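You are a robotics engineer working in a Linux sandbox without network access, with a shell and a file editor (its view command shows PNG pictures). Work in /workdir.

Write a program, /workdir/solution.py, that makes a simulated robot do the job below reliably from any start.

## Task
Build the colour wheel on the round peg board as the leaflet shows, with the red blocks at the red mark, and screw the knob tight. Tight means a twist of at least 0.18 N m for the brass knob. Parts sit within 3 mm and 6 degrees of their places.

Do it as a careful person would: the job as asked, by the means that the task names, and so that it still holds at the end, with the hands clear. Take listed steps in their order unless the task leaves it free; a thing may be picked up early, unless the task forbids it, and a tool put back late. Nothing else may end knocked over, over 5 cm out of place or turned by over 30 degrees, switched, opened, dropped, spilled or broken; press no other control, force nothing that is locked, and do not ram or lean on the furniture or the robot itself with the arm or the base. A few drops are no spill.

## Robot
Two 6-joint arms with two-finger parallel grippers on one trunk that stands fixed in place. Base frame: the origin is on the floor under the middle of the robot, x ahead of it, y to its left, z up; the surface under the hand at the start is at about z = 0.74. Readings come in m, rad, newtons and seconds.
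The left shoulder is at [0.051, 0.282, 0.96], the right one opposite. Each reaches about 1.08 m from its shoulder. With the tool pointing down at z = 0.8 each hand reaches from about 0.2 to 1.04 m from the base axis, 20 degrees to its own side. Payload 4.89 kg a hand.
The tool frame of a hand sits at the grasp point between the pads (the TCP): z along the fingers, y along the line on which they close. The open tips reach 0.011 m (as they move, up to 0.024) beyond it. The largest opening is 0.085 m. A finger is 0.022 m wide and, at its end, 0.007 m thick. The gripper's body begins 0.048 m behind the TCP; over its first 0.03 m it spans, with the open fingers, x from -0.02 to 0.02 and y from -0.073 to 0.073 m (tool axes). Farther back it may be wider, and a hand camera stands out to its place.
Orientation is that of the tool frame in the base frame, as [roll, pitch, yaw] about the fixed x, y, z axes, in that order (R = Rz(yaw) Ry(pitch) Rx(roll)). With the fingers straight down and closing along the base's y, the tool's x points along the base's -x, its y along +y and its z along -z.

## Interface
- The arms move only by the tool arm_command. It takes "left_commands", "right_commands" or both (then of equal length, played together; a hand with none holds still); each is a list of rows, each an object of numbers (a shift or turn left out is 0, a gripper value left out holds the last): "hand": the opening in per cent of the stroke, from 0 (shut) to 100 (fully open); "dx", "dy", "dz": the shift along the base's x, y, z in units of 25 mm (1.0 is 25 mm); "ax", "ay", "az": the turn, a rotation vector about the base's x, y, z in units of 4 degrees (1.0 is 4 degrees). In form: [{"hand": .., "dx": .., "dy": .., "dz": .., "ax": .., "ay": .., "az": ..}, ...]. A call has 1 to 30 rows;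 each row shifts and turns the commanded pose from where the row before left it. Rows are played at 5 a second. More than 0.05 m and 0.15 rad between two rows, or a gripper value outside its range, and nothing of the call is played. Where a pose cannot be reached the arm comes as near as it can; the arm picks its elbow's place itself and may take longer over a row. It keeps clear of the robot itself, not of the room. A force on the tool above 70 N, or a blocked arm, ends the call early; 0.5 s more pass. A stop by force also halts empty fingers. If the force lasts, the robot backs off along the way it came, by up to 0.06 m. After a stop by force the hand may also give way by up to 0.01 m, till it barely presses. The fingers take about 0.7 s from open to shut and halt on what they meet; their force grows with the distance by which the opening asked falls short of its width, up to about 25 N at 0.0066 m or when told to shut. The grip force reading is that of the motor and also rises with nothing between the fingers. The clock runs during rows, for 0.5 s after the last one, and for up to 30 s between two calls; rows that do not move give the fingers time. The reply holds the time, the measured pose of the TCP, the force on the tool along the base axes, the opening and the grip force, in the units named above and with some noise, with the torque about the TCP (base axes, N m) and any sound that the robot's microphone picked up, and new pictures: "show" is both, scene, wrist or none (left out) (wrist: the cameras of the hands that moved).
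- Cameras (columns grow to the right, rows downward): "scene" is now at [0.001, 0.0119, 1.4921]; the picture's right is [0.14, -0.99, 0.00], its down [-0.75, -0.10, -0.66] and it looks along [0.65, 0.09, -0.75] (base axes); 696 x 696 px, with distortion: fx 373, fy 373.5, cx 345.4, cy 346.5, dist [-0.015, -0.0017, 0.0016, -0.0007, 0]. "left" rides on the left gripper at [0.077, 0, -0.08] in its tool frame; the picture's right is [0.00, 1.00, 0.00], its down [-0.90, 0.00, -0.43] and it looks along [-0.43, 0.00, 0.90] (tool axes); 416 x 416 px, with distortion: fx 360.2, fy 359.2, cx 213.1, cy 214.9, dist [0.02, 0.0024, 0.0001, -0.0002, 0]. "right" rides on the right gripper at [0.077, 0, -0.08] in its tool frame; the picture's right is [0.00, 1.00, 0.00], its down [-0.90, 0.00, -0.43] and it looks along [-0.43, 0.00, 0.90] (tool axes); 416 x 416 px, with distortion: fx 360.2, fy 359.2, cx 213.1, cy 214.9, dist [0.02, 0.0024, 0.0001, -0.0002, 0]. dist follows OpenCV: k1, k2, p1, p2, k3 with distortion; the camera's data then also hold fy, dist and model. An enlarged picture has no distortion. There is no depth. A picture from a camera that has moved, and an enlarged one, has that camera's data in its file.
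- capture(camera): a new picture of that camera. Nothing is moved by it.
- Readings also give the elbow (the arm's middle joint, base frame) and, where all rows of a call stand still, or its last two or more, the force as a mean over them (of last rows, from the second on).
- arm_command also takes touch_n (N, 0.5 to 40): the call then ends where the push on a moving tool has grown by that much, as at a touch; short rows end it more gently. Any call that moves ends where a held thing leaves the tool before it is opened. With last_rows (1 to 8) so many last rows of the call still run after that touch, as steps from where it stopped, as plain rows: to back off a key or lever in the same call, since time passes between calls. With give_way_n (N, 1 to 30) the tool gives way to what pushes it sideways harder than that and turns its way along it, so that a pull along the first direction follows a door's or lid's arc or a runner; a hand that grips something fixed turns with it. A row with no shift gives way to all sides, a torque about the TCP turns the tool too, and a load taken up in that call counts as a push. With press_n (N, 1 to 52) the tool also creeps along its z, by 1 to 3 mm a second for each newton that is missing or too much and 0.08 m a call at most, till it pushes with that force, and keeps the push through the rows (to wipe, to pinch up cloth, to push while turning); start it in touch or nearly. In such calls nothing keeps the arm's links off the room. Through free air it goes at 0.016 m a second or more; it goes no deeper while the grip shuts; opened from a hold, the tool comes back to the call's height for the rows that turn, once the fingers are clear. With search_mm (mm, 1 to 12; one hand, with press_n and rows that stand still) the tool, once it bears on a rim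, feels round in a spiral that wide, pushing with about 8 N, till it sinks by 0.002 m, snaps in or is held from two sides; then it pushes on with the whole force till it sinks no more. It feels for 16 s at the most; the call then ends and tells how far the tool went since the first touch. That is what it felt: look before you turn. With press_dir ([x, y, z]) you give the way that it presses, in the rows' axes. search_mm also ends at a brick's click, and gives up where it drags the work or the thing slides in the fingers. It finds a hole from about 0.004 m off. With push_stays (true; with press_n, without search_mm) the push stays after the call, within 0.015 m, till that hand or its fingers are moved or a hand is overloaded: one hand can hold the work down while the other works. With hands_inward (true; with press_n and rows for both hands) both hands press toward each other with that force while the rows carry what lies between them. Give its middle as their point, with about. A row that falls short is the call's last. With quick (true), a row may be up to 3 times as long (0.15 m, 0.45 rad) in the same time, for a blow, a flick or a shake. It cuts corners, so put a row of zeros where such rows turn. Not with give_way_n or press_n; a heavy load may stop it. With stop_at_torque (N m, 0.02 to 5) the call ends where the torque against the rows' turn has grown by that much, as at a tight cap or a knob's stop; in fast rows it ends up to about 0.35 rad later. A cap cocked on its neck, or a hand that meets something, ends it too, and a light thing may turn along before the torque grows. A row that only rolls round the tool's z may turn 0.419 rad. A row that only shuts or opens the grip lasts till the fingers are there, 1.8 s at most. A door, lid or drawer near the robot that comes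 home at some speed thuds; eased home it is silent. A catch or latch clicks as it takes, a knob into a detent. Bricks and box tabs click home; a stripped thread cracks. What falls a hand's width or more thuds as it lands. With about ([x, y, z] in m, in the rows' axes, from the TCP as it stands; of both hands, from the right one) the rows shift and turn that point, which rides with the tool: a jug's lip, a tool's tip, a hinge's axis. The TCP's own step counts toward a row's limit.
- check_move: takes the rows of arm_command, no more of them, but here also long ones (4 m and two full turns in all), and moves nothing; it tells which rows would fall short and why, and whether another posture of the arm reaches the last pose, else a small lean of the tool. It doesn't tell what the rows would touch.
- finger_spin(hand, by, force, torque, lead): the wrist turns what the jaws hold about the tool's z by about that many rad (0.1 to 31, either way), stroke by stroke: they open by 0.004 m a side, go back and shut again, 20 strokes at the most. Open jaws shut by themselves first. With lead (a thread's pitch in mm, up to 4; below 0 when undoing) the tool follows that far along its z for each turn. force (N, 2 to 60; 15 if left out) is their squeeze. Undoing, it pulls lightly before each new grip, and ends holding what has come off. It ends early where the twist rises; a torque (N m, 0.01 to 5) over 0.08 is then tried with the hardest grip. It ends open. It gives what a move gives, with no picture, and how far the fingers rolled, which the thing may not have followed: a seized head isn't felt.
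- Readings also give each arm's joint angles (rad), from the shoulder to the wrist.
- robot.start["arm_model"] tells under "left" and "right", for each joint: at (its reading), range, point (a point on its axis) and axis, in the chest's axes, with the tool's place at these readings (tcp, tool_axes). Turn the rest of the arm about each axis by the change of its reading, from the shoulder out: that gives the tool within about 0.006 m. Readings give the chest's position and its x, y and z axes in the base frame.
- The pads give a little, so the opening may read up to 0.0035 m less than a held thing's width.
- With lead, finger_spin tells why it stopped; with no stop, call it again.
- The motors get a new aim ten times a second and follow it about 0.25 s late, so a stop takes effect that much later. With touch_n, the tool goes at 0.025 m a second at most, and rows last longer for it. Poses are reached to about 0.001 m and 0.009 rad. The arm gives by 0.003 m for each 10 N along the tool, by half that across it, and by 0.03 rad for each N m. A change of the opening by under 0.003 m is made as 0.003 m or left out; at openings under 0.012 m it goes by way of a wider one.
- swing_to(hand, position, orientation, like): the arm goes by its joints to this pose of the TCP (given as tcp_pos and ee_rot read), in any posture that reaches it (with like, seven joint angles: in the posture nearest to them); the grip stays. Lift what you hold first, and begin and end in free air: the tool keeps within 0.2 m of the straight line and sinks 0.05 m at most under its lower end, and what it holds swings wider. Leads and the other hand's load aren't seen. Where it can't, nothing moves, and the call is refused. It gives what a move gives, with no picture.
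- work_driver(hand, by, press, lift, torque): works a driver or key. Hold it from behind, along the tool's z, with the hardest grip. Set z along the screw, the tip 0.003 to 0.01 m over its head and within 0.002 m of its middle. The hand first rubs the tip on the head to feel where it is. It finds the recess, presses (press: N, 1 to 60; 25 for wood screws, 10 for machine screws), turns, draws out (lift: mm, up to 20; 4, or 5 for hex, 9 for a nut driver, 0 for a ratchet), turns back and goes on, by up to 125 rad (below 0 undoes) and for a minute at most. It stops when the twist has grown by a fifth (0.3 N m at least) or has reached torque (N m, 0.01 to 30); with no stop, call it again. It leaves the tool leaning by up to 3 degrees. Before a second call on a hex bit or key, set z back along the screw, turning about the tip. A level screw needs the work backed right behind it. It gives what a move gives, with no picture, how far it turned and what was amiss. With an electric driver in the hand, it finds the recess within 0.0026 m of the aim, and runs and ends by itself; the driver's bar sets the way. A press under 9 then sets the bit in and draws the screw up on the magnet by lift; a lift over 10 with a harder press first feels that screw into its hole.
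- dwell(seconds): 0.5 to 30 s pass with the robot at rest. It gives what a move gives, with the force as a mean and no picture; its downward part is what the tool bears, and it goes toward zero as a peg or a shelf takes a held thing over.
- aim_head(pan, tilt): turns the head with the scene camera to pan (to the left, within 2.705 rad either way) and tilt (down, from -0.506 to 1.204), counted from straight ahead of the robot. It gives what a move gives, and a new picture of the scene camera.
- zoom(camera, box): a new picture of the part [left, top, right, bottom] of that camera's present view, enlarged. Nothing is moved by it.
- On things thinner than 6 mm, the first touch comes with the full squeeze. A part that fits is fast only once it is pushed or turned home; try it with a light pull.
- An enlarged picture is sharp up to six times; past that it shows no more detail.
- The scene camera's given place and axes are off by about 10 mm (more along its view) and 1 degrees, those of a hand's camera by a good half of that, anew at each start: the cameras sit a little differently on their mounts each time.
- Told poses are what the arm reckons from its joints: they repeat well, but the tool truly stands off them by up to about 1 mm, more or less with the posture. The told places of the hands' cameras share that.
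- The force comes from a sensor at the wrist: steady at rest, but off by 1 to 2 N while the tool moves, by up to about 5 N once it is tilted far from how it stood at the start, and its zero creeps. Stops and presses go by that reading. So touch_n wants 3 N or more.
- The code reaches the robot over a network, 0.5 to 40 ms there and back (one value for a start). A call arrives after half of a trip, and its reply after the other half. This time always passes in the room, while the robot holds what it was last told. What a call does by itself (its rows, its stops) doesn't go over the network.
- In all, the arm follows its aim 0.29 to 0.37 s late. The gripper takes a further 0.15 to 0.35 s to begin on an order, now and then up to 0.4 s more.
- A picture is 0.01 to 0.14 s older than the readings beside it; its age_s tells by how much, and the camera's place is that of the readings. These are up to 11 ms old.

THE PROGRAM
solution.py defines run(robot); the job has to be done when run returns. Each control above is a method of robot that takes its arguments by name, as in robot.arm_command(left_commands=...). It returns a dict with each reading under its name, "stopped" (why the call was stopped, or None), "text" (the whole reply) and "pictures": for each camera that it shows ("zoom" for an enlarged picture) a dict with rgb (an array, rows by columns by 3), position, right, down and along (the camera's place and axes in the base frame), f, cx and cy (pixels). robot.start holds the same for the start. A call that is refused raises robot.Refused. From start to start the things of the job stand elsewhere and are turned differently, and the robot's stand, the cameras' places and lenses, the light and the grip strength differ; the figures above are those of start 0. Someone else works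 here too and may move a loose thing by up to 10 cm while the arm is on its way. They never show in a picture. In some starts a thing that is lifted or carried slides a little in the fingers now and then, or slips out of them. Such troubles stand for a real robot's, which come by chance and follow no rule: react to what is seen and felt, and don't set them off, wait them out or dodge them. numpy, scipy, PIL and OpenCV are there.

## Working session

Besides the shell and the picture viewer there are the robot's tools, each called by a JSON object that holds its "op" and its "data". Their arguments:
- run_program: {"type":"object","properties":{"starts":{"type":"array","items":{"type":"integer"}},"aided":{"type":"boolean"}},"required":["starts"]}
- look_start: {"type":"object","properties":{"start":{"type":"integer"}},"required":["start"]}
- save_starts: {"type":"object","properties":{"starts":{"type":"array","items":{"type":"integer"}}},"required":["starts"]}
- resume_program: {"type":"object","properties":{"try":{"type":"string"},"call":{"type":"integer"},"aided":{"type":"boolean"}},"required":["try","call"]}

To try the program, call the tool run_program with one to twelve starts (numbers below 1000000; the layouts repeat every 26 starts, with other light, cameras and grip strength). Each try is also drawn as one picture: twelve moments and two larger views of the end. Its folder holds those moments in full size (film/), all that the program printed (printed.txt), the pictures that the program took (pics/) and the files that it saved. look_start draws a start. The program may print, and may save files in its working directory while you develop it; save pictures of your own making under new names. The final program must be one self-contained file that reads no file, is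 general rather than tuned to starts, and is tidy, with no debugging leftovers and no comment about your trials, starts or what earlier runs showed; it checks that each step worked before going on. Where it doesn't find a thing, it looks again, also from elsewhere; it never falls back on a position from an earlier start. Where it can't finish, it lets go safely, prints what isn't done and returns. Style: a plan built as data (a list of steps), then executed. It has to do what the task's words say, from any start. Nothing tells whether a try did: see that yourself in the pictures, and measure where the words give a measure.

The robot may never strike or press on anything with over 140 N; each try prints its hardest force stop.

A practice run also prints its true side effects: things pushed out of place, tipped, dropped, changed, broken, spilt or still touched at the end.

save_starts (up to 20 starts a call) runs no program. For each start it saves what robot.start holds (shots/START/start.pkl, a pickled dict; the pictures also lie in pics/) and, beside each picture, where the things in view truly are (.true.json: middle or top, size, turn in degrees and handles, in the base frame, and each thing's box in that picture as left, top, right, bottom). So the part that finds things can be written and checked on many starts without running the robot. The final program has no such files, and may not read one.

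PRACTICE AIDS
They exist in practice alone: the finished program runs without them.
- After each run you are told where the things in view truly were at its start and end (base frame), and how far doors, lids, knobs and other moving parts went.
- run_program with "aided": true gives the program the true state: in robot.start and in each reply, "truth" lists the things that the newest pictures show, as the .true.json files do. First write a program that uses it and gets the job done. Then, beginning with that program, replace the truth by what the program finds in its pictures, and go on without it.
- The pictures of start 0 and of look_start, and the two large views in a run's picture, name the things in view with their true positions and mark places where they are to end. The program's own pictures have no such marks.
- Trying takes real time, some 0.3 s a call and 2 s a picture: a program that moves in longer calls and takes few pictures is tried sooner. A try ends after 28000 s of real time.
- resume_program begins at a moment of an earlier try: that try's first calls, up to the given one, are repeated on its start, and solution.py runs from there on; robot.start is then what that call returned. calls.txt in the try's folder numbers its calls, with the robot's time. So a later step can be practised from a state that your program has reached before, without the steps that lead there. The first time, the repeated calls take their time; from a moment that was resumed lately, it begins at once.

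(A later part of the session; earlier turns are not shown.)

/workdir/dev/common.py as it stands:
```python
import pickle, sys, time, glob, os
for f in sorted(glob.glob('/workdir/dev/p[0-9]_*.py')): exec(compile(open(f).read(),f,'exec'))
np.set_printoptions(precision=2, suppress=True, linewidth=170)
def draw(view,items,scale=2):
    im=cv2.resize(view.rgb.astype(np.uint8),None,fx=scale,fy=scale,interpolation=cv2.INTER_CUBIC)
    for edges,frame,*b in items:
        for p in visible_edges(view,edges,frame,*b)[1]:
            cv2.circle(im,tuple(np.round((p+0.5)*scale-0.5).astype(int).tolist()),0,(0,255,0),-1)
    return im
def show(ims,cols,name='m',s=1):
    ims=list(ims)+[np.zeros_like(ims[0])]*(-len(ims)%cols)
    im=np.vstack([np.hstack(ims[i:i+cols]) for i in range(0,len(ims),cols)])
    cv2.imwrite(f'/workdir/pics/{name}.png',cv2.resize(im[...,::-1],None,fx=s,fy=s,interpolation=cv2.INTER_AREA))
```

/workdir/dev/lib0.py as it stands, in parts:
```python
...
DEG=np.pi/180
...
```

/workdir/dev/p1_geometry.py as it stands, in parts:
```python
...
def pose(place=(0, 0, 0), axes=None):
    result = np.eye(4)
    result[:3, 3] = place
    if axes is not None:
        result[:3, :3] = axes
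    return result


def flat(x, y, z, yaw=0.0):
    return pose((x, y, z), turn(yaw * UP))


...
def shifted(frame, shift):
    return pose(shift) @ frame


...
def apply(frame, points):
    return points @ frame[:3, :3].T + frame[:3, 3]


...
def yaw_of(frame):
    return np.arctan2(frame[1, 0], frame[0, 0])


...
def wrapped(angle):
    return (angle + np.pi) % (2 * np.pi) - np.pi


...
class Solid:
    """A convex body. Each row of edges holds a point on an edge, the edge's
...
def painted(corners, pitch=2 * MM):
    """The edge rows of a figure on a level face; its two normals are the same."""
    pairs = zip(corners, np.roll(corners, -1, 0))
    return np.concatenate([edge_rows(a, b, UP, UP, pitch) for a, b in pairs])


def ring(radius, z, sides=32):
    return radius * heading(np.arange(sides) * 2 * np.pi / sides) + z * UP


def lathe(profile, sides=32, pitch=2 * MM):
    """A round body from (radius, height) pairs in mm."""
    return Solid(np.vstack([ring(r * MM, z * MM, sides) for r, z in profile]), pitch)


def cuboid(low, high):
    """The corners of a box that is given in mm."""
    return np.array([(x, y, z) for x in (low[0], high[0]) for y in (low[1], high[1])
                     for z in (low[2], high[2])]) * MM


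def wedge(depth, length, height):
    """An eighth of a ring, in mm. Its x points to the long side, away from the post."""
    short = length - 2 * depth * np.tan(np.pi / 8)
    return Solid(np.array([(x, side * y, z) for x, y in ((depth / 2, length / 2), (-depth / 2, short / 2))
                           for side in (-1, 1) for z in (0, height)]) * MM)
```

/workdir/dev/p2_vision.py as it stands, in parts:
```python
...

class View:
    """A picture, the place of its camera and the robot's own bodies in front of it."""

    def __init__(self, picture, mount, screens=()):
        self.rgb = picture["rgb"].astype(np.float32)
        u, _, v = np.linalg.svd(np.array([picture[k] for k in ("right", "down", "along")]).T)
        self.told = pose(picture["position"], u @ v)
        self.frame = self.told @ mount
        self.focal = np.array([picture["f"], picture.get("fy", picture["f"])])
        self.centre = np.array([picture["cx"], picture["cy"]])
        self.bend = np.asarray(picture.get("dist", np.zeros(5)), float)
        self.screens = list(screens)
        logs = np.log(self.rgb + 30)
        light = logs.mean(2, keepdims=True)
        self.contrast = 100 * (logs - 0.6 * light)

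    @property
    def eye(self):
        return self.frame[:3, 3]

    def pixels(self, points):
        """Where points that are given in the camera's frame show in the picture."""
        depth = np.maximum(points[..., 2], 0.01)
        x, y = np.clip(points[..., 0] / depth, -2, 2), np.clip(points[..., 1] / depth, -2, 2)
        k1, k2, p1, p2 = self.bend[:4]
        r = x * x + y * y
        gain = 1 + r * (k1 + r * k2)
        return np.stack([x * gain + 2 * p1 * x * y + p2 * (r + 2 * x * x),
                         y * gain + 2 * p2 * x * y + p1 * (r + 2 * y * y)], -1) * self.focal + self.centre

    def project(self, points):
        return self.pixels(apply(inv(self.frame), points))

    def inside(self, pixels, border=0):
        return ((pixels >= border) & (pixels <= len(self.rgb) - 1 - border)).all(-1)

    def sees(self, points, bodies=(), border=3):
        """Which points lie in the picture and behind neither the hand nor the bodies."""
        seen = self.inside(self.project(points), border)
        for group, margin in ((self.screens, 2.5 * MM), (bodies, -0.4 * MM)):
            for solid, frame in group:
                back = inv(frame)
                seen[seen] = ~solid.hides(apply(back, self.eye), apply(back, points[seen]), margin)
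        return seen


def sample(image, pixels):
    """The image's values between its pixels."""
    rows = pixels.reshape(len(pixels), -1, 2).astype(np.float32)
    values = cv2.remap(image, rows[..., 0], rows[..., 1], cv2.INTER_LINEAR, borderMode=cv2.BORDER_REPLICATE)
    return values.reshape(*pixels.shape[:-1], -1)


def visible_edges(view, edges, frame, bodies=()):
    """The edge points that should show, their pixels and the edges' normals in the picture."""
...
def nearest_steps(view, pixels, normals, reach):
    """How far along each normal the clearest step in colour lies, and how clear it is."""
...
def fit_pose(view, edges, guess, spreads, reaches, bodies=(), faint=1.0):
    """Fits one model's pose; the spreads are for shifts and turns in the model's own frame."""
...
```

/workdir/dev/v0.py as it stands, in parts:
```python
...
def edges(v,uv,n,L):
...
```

```bash
cd /workdir/dev; python3 - <<'E'
import re
s=open('p2_vision.py').read()
old=s[s.index('class View:'):s.index('    def pixels(self, points):')]
new='''class View:
    """A picture, the place of its camera and the robot's own bodies in front of it."""

    def __init__(self, picture, mount, screens=(), white=0j):
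        self.rgb = picture["rgb"].astype(np.float32)
        u, _, v = np.linalg.svd(np.array([picture[k] for k in ("right", "down", "along")]).T)
        self.told = pose(picture["position"], u @ v)
        self.frame = self.told @ mount
        self.focal = np.array([picture["f"], picture.get("fy", picture["f"])])
        self.centre = np.array([picture["cx"], picture["cy"]])
        self.bend = np.asarray(picture.get("dist", np.zeros(5)), float)
        self.screens = list(screens)
        self.white = white
        logs = np.log(self.rgb + 30)
        self.contrast = 100 * (logs - 0.6 * logs.mean(2, keepdims=True))
        self.logs = np.log(cv2.GaussianBlur(self.rgb, (0, 0), 1.0) + 6)

    @property
    def eye(self):
        return self.frame[:3, 3]

    def tint(self, logs):
        """Colours as complex numbers: the angle is the hue, the size its strength."""
        return logs @ np.exp(2j * np.pi / 3 * np.arange(3)) - self.white

    def colours(self, points):
        """The brightness and the tint with which these points show."""
        logs = sample(self.logs, self.project(points))
        return logs.mean(-1), self.tint(logs)

    def point_at(self, pixel, height):
        """The point at this height that shows at the pixel."""
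        sight = np.array([0.0, 0.0, 1.0])
        for _ in range(3):
            sight[:2] += (pixel - self.pixels(sight)) / self.focal
        sight = self.frame[:3, :3] @ sight
        return self.eye + sight * (height - self.eye[2]) / min(sight[2], -0.05)

    def outline(self, solid, frame):
        return cv2.convexHull(self.project(apply(frame, solid.corners)).astype(np.float32))[:, 0]

'''
s=s.replace(old,new)
open('p2_vision.py','w').write(s)
E
cat > p3_things.py <<'E'


# ---------------------------------------------------------------- the kit

TABLE_GUESS = 0.74
BOARD_RADIUS = 120 * MM
BOARD_HEIGHT = 20 * MM
POST_HEIGHT = 80 * MM
PEG_HEIGHT = 8 * MM

# The board's frame lies on its top at the post, with x toward the red mark.
BOARD = lathe([(120, -20), (120, -2), (118, 0)], sides=36, pitch=3 * MM)
POST = lathe([(4, 0), (4, 78), (2.8, 80)], sides=12)
PEG = Solid(np.vstack([cuboid((-9, -5, 0), (9, 5, 6.5)), cuboid((-7.5, -3.5, 7), (7.5, 3.5, 8))]))
MARK = np.array([(101, 0, 0), (114, -26, 0), (117, 0, 0), (114, 26, 0)]) * MM
RIM_AND_MARK = np.concatenate([BOARD.edges[np.isclose(BOARD.edges[:, 0, 2], -2 * MM)], painted(MARK, MM)])
PEG_TOP = PEG.edges[PEG.edges[:, 0, 2] > 6.4 * MM]
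WOOD_HUE = 42 * DEG
BRASS_HUE = 50 * DEG


class Kind:
    """A shape of part; its frame lies in the middle of its underside.

    floor is the height over the underside down to which the fingertips may go.
    shades are the least and the most by which a round part is brighter than the table.
    """

    def __init__(self, solid, floor, shades=None):
        self.solid = solid
        self.floor = floor * MM
        self.shades = shades
        self.is_round = shades is not None
        self.width, _, self.height = np.ptp(solid.corners, axis=0)


DEEP = Kind(wedge(36, 82, 18), floor=9.5)
PALE = Kind(wedge(32, 50, 31), floor=21.5)
HUB = Kind(lathe([(29, 0), (29, 44)]), floor=33, shades=(0.0, 0.7))
GREY = Kind(lathe([(24, 0), (24, 11)]), floor=2.5, shades=(0.65, 1.25))
WHITE = Kind(lathe([(19, 0), (19, 11)]), floor=2.5, shades=(1.15, 9.0))
KNOB = Kind(lathe([(13, 0), (13, 14), (11, 17), (5, 19)]), floor=4, shades=(0.0, 9.0))

# The leaflet's colours, anticlockwise from the red mark, with their hues in degrees.
WHEEL = {"red": 2, "orange": 35, "yellow": 57, "green": 112, "teal": 183, "blue": 218, "purple": 269, "pink": 320}
RINGS = {"deep": (DEEP, 82 * MM), "pale": (PALE, 46 * MM)}
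STACK = {"black hub": HUB, "grey disc": GREY, "white disc": WHITE, "brass knob": KNOB}


@dataclass(eq=False)
class Part:
    """seat is its place in the board's frame; frame is where it was last seen, if anywhere."""
    name: str
    kind: Kind
    seat: np.ndarray
    hue: float = None
    frame: np.ndarray = None
    seated: bool = False


def kit():
    parts = [Part(f"{shade} {colour} block", kind, flat(0, 0, 0, k * np.pi / 4) @ pose((radius, 0, 0)), hue * DEG)
             for shade, (kind, radius) in RINGS.items() for k, (colour, hue) in enumerate(WHEEL.items())]
    level = 0.0
    for name, kind in STACK.items():
        parts.append(Part(name, kind, pose(level * UP)))
        level += kind.height
    return parts
E
cat > p5_find.py <<'E'


# ---------------------------------------------------------------- finding things in a picture

LYING = (8 * MM, 8 * MM, 0, 0, 0, 10 * DEG)
LYING_ROUND = (8 * MM, 8 * MM, 0, 0, 0, 0)


def level_grid(low, high, z, pitch):
    x, y = np.meshgrid(np.arange(low[0], high[0], pitch), np.arange(low[1], high[1], pitch), indexing="ij")
    return np.stack([x, y, np.full_like(x, z)], -1)


def circles(view, radius, z, pitch, count):
    """The middles of the clearest level circles of this radius at this height."""
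    size = len(view.rgb)
    corners = np.array([view.point_at(np.array((u, v)), z) for u in (0, size) for v in (0, size)])
    grid = level_grid(np.maximum(corners.min(0) - radius / 2, (0.3, -0.9, 0))[:2],
                      np.minimum(corners.max(0) + radius / 2, (1.3, 0.9, 0))[:2], z, pitch)
    if min(grid.shape[:2]) < 3:
        return []
    pixels = view.project(grid)
    plan = cv2.GaussianBlur(sample(view.contrast, pixels), (0, 0), 1.0)
    slope_x, slope_y = (slope * view.inside(pixels, 3)[..., None] for slope in np.gradient(plan, axis=(0, 1)))
    score = 0
    for x, y, _ in ring(1, 0, 24):
        across, along = norm(x * slope_x + y * slope_y, axis=-1), norm(y * slope_x - x * slope_y, axis=-1)
        edge = np.clip(across - 2 * along, 0, None) ** 0.5
        score = score + ndimage.shift(np.minimum(edge, 2), (-x * radius / pitch, -y * radius / pitch), order=0)
    score = ndimage.gaussian_filter(score, 0.8)
    peaks = np.argwhere((score == ndimage.maximum_filter(score, 7)) & (score > 10))
    return [grid[tuple(peak)] for peak in sorted(peaks, key=lambda peak: -score[tuple(peak)])[:count]]


def likeness(tints, hue, strength=0.15, width=20 * DEG):
    """Which tints are of this hue."""
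    return (abs(tints) > strength) & (abs(np.angle(tints * np.exp(-1j * hue))) < width)


def find_board(view, z, seated=()):
    """The board's rough pose, from its round wooden rim, the mark and the blocks on it."""
    probes = [((108 * MM, y * MM, 0), WHEEL["red"] * DEG) for y in (-6, -3, 0, 3, 6)]
    probes += [(part.seat[:3, 3] + part.kind.height * UP, part.hue) for part in seated if part.hue is not None]
    spots, hues = (np.array(column) for column in zip(*probes))
    for middle in circles(view, BOARD_RADIUS - MM, z, 2 * MM, 5):
        rim = middle + ring(112 * MM, 0, 48)
        if likeness(view.colours(rim)[1], WOOD_HUE, 0.25)[view.sees(rim)].sum() < 18:
            continue
        yaws = np.arange(180) * 2 * DEG
        tints = view.colours(np.array([apply(flat(*middle, yaw), spots) for yaw in yaws]))[1]
        votes = ndimage.uniform_filter1d(likeness(tints, hues, 0.2).sum(1) * 1.0, 5, mode="wrap")
        if votes.max() >= 0.4 * len(probes):
            best = np.angle(np.exp(1j * yaws[votes > 0.9 * votes.max()]).sum())
            return flat(*middle, best)
    return None


def looks_like(view, part, frame):
    """Whether the top of a part at this pose shows that part's colour."""
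    kind = part.kind
    top = apply(frame, ring(0.33 * kind.width, kind.height, 16))
    top = top[view.sees(top)]
    if len(top) < 5:
        return False
    light, tints = view.colours(top)
    if not kind.is_round:
        return likeness(tints, part.hue, 0.1, 25 * DEG).mean() > 0.7
    if kind is KNOB:
        return likeness(tints, BRASS_HUE, 0.3, 25 * DEG).mean() > 0.6
    around = apply(frame, ring(kind.width / 2 + 22 * MM, 0))
    shade = np.exp(np.median(light) - np.median(view.colours(around)[0]))
    bore = view.colours(apply(frame, ring(1.5 * MM, kind.height, 6)))[0].mean()
    return np.median(abs(tints)) < 0.25 and kind.shades[0] < shade < kind.shades[1] and bore < np.median(light) - 0.1


def confirm(view, part, guess, bodies=(), reaches=(6, 3, 2, 1.5)):
    """The fit of a part that lies near the guess, or None if the picture does not bear it out."""
    kind = part.kind
    fit = fit_pose(view, kind.solid.edges, guess, LYING_ROUND if kind.is_round else LYING, reaches, bodies)
    return fit if fit.support > 0.55 and fit.count >= 20 and looks_like(view, part, fit.frame) else None


def patches(view, hue):
    """The outlines of the well filled patches of about this hue."""
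    mask = likeness(view.tint(view.logs), hue, 0.14, 17 * DEG).astype(np.uint8)
    mask = cv2.morphologyEx(mask, cv2.MORPH_OPEN, np.ones((3, 3)))
    for contour in cv2.findContours(mask, cv2.RETR_EXTERNAL, cv2.CHAIN_APPROX_SIMPLE)[0]:
        hull = cv2.convexHull(contour).astype(np.float32)
        if cv2.contourArea(contour) > max(100, 0.75 * cv2.contourArea(hull)):
            yield hull[:, 0]


def middle_of(outline):
    moments = cv2.moments(outline)
    return np.array([moments["m10"], moments["m01"]]) / moments["m00"]


def overlap(a, b):
    common = cv2.intersectConvexConvex(a, b)[0]
    return common / (cv2.contourArea(a) + cv2.contourArea(b) - common)


def match_outline(view, patch, solid, rest):
    """How well a body that rests so can cover the patch, and the pose in which it does."""
    middle = middle_of(patch)
    spot = view.point_at(middle, apply(rest, solid.middle)[2])
    trials = []
    for yaw in np.arange(36) * 10 * DEG:
        frame = flat(spot[0], spot[1], 0, yaw) @ rest
        outline = view.outline(solid, frame)
        slip = (middle - middle_of(outline)).astype(np.float32)
        trials.append((overlap(outline + slip, patch), yaw, slip, frame))
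    share, _, slip, frame = max(trials, key=lambda trial: trial[:2])
    return share, shifted(frame, view.point_at(middle + slip, spot[2]) - spot)


def find_part(view, part, table):
    """The fits of all things on the table that look like this part."""
    kind = part.kind
    if kind.is_round:
        rim = 14 * MM if kind is KNOB else kind.height
        guesses = [flat(x, y, table) for x, y, _ in circles(view, kind.width / 2, table + rim, 1.5 * MM, 4)]
    else:
        matches = [match_outline(view, patch, kind.solid, pose(table * UP)) for patch in patches(view, part.hue)]
        guesses = [frame for share, frame in matches if share > 0.72]
    return [fit for fit in (confirm(view, part, guess) for guess in guesses) if fit]
E
cat > b2.py <<'E'
from common import *
import json
FING=[Solid(cuboid((-20,s*38,-60),(20,s*75,13))) for s in (-1,1)]
def mk(l,M=np.eye(4),white=0j):
    s=l['state'];h=l['cam']
    if h=='scene': return View(l['pic'],M)
    T=pose(s[h+'_tcp_pos'],Rotation.from_euler('xyz',s[h+'_ee_rot']).as_matrix())
    return View(l['pic'],M,[(f,T) for f in FING],white)
def white(v):
    t=v.tint(v.logs)[v.logs.mean(2)>np.log(75)]; t=t[abs(t)<0.25]; return np.median(t.real)+1j*np.median(t.imag)
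if __name__=='__main__':
  ims=[]
  for st in (0,2,5,8):
    log=pickle.load(open(f'../runs/006_start{st}/log.pkl','rb'))
    M0,B0=pickle.load(open(f'cal{st}calz.pkl','rb'))
    print('start',st,B0[:2,3]*1e3,yaw_of(B0)/DEG)
    t0=time.time();out=[]
    for l in log:
        if l['tag'] in('zoom','full','cal'):
            v=mk(l); B=find_board(v,.76)
            out.append('None' if B is None else '%.0f %.0f %.0f'%(*(B[:2,3]-B0[:2,3])*1e3,wrapped(yaw_of(B)-yaw_of(B0))/DEG))
    print(' | '.join(out),'%.1fs'%(time.time()-t0))
    res={};t0=time.time()
    for l in log:
        if l['tag']=='survey':
            v=mk(l,M0 if l['cam']=='left' else np.eye(4)); v.white=white(v); it=[]
            for p in kit():
                for f in find_part(v,p,.74):
                    tint=v.colours(apply(f.frame,ring(.3*p.kind.width,p.kind.height,8)))[1].mean()
                    res.setdefault(p.name,[]).append('(%.3f %.3f s%.2f h%.0f c%.2f)'%(*f.frame[:2,3],f.support,np.angle(tint)/DEG,abs(tint))); it.append((p.kind.solid.edges,f.frame))
            ims.append(draw(v,it,1))
    print('%.1fs'%(time.time()-t0))
    for p in kit(): print('  ',p.name[:11],*res.get(p.name,['MISSING'])[:4])
  show(ims,8,s=0.55)
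E
python3 b2.py
```

```text
start 0 [853.6 179.1] -178.25944856739943
-4 11 0 | -4 9 0 | -3 2 0 | -2 1 -1 | -5 2 -1 | 1 7 1 | 3 1 -1 | 3 2 -6 | 1 4 0 | -2 5 0 | -2 -1 0 | -0 -3 0 | -3 1 0 3.3s
6.5s
   deep red bl (0.643 0.291 s0.89 h1 c1.29) (0.643 0.291 s0.85 h-0 c1.12)
   deep orange (0.736 0.362 s0.73 h37 c1.67) (0.562 0.157 s0.75 h40 c0.23) (0.736 0.368 s0.81 h35 c1.53) (0.562 0.323 s0.77 h42 c0.24)
   deep yellow (0.928 0.498 s0.77 h56 c2.45) (0.928 0.501 s0.74 h56 c2.46)
   deep green  (0.841 0.369 s0.80 h117 c0.75) (0.841 0.369 s0.92 h113 c0.82)
   deep teal b (0.831 0.512 s0.85 h-178 c1.28) (0.830 0.511 s0.70 h-178 c1.25)
   deep blue b (0.669 0.537 s0.83 h-142 c1.10)
   deep purple (0.657 0.409 s0.85 h-89 c0.81)
   deep pink b (0.967 0.405 s0.80 h-42 c1.09)
   pale red bl MISSING
   pale orange (0.736 0.340 s0.68 h35 c1.64)
   pale yellow MISSING
   pale green  (0.841 0.355 s0.62 h114 c0.82) (0.831 -0.114 s0.92 h101 c0.29)
   pale teal b (0.871 -0.011 s0.87 h180 c0.40)
   pale blue b (0.653 0.135 s0.97 h-143 c0.42)
   pale purple (0.701 0.009 s0.96 h-91 c0.32)
   pale pink b (0.823 -0.208 s0.94 h-35 c0.31) (0.822 -0.207 s0.95 h-35 c0.31)
   black hub (0.876 -0.309 s0.72 h-40 c0.02)
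   grey disc (0.897 -0.211 s0.77 h-123 c0.05) (0.897 -0.210 s0.72 h-131 c0.05) (0.896 -0.208 s0.93 h-108 c0.02)
   white disc (0.733 -0.123 s0.89 h19 c0.02)
   brass knob (0.862 0.133 s0.67 h40 c0.52) (0.919 0.121 s0.58 h42 c0.57) (0.894 0.144 s0.67 h41 c0.52) (0.915 0.122 s0.58 h42 c0.58)
start 2 [839.55  11.45] 179.72897637254385
None | -8 -3 1 | 3 1 0 | 4 1 0 | 4 2 0 | 2 -3 0 | -2 -4 0 | -3 -3 -5 | 1 -2 0 | 2 0 0 | 2 4 0 | -3 2 0 | 1 3 0 2.9s
6.5s
   deep red bl (0.657 0.091 s0.80 h-0 c1.10)
   deep orange (0.738 0.210 s0.99 h36 c1.58) (0.742 0.212 s0.86 h31 c1.27) (0.558 -0.229 s0.56 h38 c0.20) (0.559 -0.057 s0.67 h38 c0.20)
   deep yellow MISSING
   deep green  (0.819 0.220 s0.93 h113 c0.82) (0.819 0.220 s0.88 h116 c0.79)
   deep teal b (0.855 0.353 s0.62 h-178 c1.23) (0.850 0.363 s0.78 h-177 c1.10) (0.850 0.362 s0.98 h-178 c1.17)
   deep blue b (0.645 0.283 s0.88 h-142 c1.11) (0.644 0.284 s0.95 h-140 c0.97)
   deep purple (0.750 0.338 s0.96 h-87 c0.85) (0.750 0.339 s0.97 h-87 c0.83) (0.750 0.339 s0.89 h-93 c0.61) (0.750 0.338 s1.00 h-88 c0.81)
   deep pink b (1.012 0.221 s0.93 h-41 c1.07)
   pale red bl (0.889 -0.303 s0.84 h10 c0.55) (0.893 -0.303 s0.98 h7 c0.50) (0.893 -0.303 s0.95 h8 c0.50)
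   pale orange (0.560 -0.233 s0.63 h39 c0.19) (0.936 -0.224 s0.99 h34 c0.50) (0.936 -0.224 s1.00 h35 c0.49)
   pale yellow (0.626 -0.265 s0.99 h52 c0.40) (0.627 -0.260 s0.75 h54 c0.35)
   pale green  (0.692 -0.163 s0.95 h101 c0.30)
   pale teal b (0.743 -0.196 s0.94 h179 c0.41) (0.743 -0.191 s0.98 h179 c0.41)
   pale blue b (0.651 -0.012 s0.86 h-143 c0.41)
   pale purple (0.871 -0.182 s0.97 h-91 c0.32) (0.867 -0.177 s0.91 h-89 c0.31)
   pale pink b (0.818 -0.235 s0.97 h-35 c0.31) (0.819 -0.235 s0.99 h-36 c0.30)
   black hub (0.919 -0.420 s0.58 h24 c0.05)
   grey disc (0.745 -0.270 s0.80 h-124 c0.03) (0.748 -0.271 s0.78 h-133 c0.05) (0.748 -0.271 s0.84 h-133 c0.04) (0.747 -0.266 s0.94 h-127 c0.06)
   white disc (0.716 -0.412 s0.82 h-65 c0.00)
   brass knob MISSING
start 5 [861.89  46.87] 0.5597176841084517
None | None | 3 11 0 | 2 11 -1 | 8 6 -2 | 11 2 0 | 7 -9 0 | None | 19 4 -2 | 3 10 0 | -9 8 0 | -12 -4 0 | -8 7 0 3.5s
6.8s
   deep red bl (0.669 0.151 s0.84 h0 c1.16)
   deep orange (0.717 0.244 s0.86 h38 c1.58)
   deep yellow (0.972 0.330 s0.97 h56 c2.47)
   deep green  (0.802 0.229 s0.83 h114 c0.81) (0.802 0.230 s0.85 h116 c0.78)
   deep teal b (0.876 0.384 s0.55 h-178 c1.15) (0.874 0.384 s0.66 h-179 c1.18)
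   deep blue b (0.649 0.376 s0.79 h-141 c0.99)
   deep purple (0.745 0.352 s0.63 h-86 c0.83) (0.745 0.362 s0.97 h-87 c0.80)
   deep pink b (0.895 0.221 s0.87 h-42 c1.03) (0.896 0.221 s0.87 h-43 c1.04)
   pale red bl MISSING
   pale orange (0.882 -0.125 s0.93 h36 c0.48)
   pale yellow (0.694 -0.092 s0.98 h52 c0.40)
   pale green  (0.675 -0.217 s0.97 h99 c0.29) (0.676 -0.212 s0.97 h103 c0.26)
   pale teal b (0.735 -0.197 s0.97 h179 c0.38) (0.737 -0.193 s0.92 h-180 c0.39)
   pale blue b (0.696 -0.019 s0.90 h-144 c0.38)
   pale purple (0.811 -0.170 s1.00 h-89 c0.30) (0.809 -0.166 s0.95 h-88 c0.29)
   pale pink b (0.773 -0.291 s0.97 h-37 c0.27) (0.777 -0.292 s1.00 h-37 c0.29) (0.777 -0.291 s0.99 h-38 c0.28)
   black hub MISSING
   grey disc MISSING
   white disc (0.762 -0.378 s0.87 h-122 c0.02) (0.765 -0.380 s0.83 h-2 c0.01) (0.765 -0.379 s0.78 h-127 c0.01)
   brass knob (0.940 0.329 s0.61 h55 c1.73) (0.665 -0.272 s0.59 h50 c1.08) (0.890 0.018 s0.68 h41 c0.49)
start 8 [832.   175.61] -179.357053316903
-4 -10 0 | -6 -12 -1 | -5 2 -1 | -1 1 -1 | -7 3 0 | -0 9 2 | 6 2 0 | 3 5 -4 | -1 4 0 | -5 7 1 | -3 -2 -1 | 0 -6 -1 | -6 1 0 3.3s
6.9s
   deep red bl (0.640 0.326 s0.90 h2 c1.27) (0.640 0.327 s0.81 h-0 c1.09)
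   deep orange (0.768 0.357 s0.95 h36 c1.55) (0.559 -0.229 s0.66 h43 c0.19) (0.564 -0.057 s0.61 h42 c0.19)
   deep yellow (0.954 0.530 s0.94 h56 c2.50)
   deep green  (0.844 0.423 s1.00 h117 c0.78) (0.843 0.423 s0.81 h114 c0.81)
   deep teal b (0.862 0.535 s0.74 h-178 c1.24) (0.860 0.535 s0.83 h-178 c1.22)
   deep blue b (0.664 0.429 s1.00 h-141 c1.05)
   deep purple (0.765 0.455 s0.76 h-88 c0.82) (0.761 0.456 s1.00 h-87 c0.85)
   deep pink b (0.950 0.383 s0.90 h-42 c1.07)
   pale red bl MISSING
   pale orange (0.769 0.344 s0.56 h36 c1.61)
   pale yellow (0.685 -0.103 s0.88 h52 c0.39)
   pale green  (0.775 -0.059 s0.94 h103 c0.28)
   pale teal b (0.740 0.019 s0.98 h-179 c0.42) (0.742 0.015 s1.00 h-179 c0.41)
   pale blue b (0.639 0.086 s0.99 h-143 c0.40)
   pale purple (0.909 -0.033 s0.90 h-90 c0.30)
   pale pink b (0.846 -0.044 s0.96 h-41 c0.27)
   black hub (0.797 -0.185 s0.87 h-20 c0.02) (0.803 -0.186 s0.87 h27 c0.06)
   grey disc (0.655 -0.003 s0.87 h-129 c0.06)
   white disc (0.883 -0.206 s0.94 h10 c0.01) (0.883 -0.207 s0.93 h-17 c0.01) (0.890 -0.209 s0.92 h28 c0.02)
   brass knob (0.802 0.208 s0.56 h41 c0.55) (0.683 -0.231 s0.72 h49 c1.28) (0.685 -0.235 s0.79 h49 c1.16)
```

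View /workdir/pics/m.png

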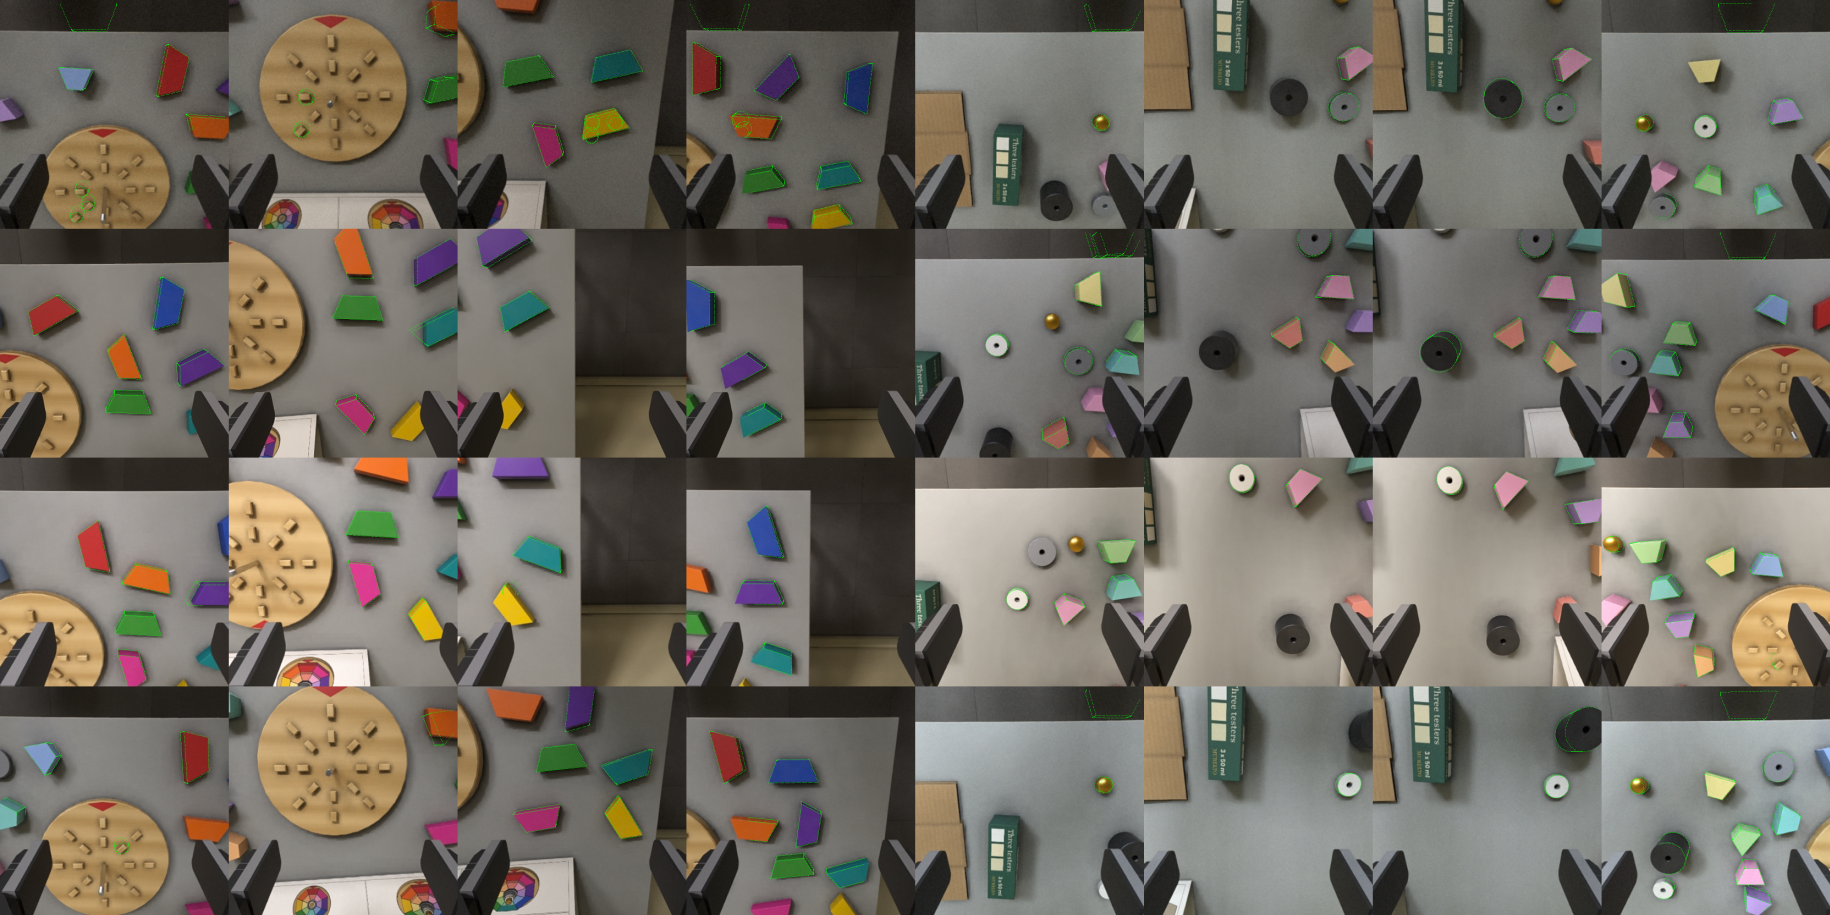

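```bash
cd /workdir/dev; cat > b3.py <<'E'
from b2 import *
TR={0:{'black hub':(.876,-.309),'grey disc':(.897,-.21),'white disc':(.733,-.123),'brass knob':(.726,-.23)},
2:{'black hub':(.919,-.42),'grey disc':(.747,-.27),'white disc':(.716,-.412),'brass knob':(.68,-.32)},
5:{'black hub':(1.01,-.31),'grey disc':(.67,-.33),'white disc':(.764,-.38),'brass knob':(.665,-.272)},
8:{'black hub':(.80,-.185),'grey disc':(.655,-.003),'white disc':(.885,-.207),'brass knob':(.684,-.233)}}
ims=[]
for st in TR:
    log=pickle.load(open(f'../runs/006_start{st}/log.pkl','rb'))
    for l in log:
        if l['tag']!='survey' or l['cam']!='right': continue
        v=mk(l); v.white=white(v)
        g=np.gradient(cv2.GaussianBlur(v.contrast,(0,0),1),axis=0); noise=np.median(norm(g,axis=-1))
        for p in kit()[16:]:
            k=p.kind; c=np.array([*TR[st][p.name],.74])
            if not v.sees(c+ring(k.width/2,k.height,8)).all(): continue
            cs=circles(v,k.width/2,.74+(14*MM if k is KNOB else k.height),1.5*MM,10)
            d=[norm(x[:2]-c[:2]) for x in cs]; i=int(np.argmin(d))
            f=fit_pose(v,k.solid.edges,flat(*cs[i][:2],.74),LYING_ROUND,(6,3,2,1.5))
            pts,px,n=visible_edges(v,k.solid.edges,f.frame); o,s=nearest_steps(v,px,n,1.5)
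            top=v.colours(apply(f.frame,ring(.33*k.width,k.height,16))); ar=v.colours(apply(f.frame,ring(k.width/2+.022,0)))[0]; bore=v.colours(apply(f.frame,ring(.0015,k.height,6)))[0].mean()
            print(st,p.name[:5],'noise %.2f rank %d d %.0f sup %.2f'%(noise,i,d[i]*1e3,f.support),'str',np.percentile(s,[10,30,50,80]).round(1),'shade %.2f bore %.2f chroma %.2f'%(np.exp(np.median(top[0])-np.median(ar)),bore-np.median(top[0]),np.median(abs(top[1]))))
            im=draw(v,[(k.solid.edges,f.frame)],3); u=(v.project(c+k.height/2*UP)*3).astype(int); im=cv2.copyMakeBorder(im,150,150,150,150,0); ims.append(im[u[1]:u[1]+300,u[0]:u[0]+300])
show(ims,8,s=0.75)
E
python3 b3.py
```

```text
0 black noise 0.41 rank 0 d 6 sup 0.54 str [ 0.8  2.5 14.4 20.5] shade 0.47 bore -1.01 chroma 0.09
0 brass noise 0.41 rank 0 d 4 sup 0.58 str [ 9.4 17.5 18.8 21.9] shade 0.55 bore -0.24 chroma 1.24
0 black noise 0.42 rank 0 d 2 sup 0.51 str [ 5.4  9.2 14.9 17.6] shade 0.46 bore -0.83 chroma 0.03
0 grey  noise 0.42 rank 0 d 2 sup 0.77 str [ 2.6  4.9  8.1 12.8] shade 0.92 bore -1.32 chroma 0.05
0 black noise 0.43 rank 0 d 2 sup 0.72 str [ 4.2 10.5 16.1 18.3] shade 0.47 bore -0.66 chroma 0.03
0 grey  noise 0.43 rank 0 d 1 sup 0.72 str [ 2.3  5.2  7.5 11.3] shade 0.94 bore -1.39 chroma 0.06
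0 white noise 0.42 rank 0 d 2 sup 0.89 str [11.3 13.9 16.9 22.9] shade 1.53 bore -1.64 chroma 0.02
0 brass noise 0.42 rank 0 d 2 sup 0.65 str [10.2 16.8 18.  24.2] shade 0.52 bore -0.11 chroma 1.26
2 grey  noise 0.34 rank 1 d 3 sup 0.80 str [2.6 3.7 5.1 9.5] shade 0.91 bore -1.24 chroma 0.03
2 white noise 0.34 rank 0 d 1 sup 0.82 str [ 2.4 13.9 16.1 22.8] shade 1.51 bore -1.83 chroma 0.00
2 brass noise 0.34 rank 0 d 8 sup 0.50 str [15.6 19.7 21.  23.5] shade 0.51 bore -0.22 chroma 1.29
2 black noise 0.34 rank 0 d 1 sup 0.54 str [ 0.5  4.   5.8 12.8] shade 0.38 bore -1.18 chroma 0.05
5 grey  noise 0.16 rank 1 d 7 sup 0.51 str [ 3.   4.   5.3 16.2] shade 0.90 bore -2.12 chroma 0.06
5 white noise 0.16 rank 0 d 3 sup 0.87 str [ 5.9 10.5 14.9 21.3] shade 1.41 bore -1.16 chroma 0.02
5 brass noise 0.16 rank 0 d 8 sup 0.49 str [11.6 19.  21.7 23.5] shade 0.53 bore -0.22 chroma 1.22
5 black noise 0.15 rank 1 d 13 sup 0.36 str [0.3 0.6 0.9 8.9] shade 0.36 bore 0.11 chroma 0.05
5 white noise 0.15 rank 0 d 2 sup 0.83 str [14.5 15.7 17.2 21.9] shade 1.41 bore -2.33 chroma 0.01
5 black noise 0.15 rank 1 d 17 sup 0.27 str [ 0.3  0.6  1.  10.2] shade 0.37 bore 0.08 chroma 0.05
5 white noise 0.15 rank 0 d 2 sup 0.78 str [13.7 14.5 15.8 19.3] shade 1.41 bore -2.23 chroma 0.01
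8 brass noise 0.33 rank 0 d 2 sup 0.72 str [ 2.1 17.  18.8 23.1] shade 0.52 bore -0.17 chroma 1.26
8 white noise 0.32 rank 0 d 2 sup 0.94 str [ 4.5 11.8 15.8 20.2] shade 1.50 bore -1.47 chroma 0.01
8 white noise 0.33 rank 0 d 3 sup 0.93 str [ 7.  12.1 16.2 21.8] shade 1.51 bore -1.58 chroma 0.01
8 grey  noise 0.35 rank 1 d 1 sup 0.87 str [ 2.   3.7  6.5 11.6] shade 0.94 bore -1.88 chroma 0.06
8 brass noise 0.35 rank 0 d 1 sup 0.79 str [ 6.  16.9 19.7 25.6] shade 0.52 bore -0.05 chroma 1.13
```

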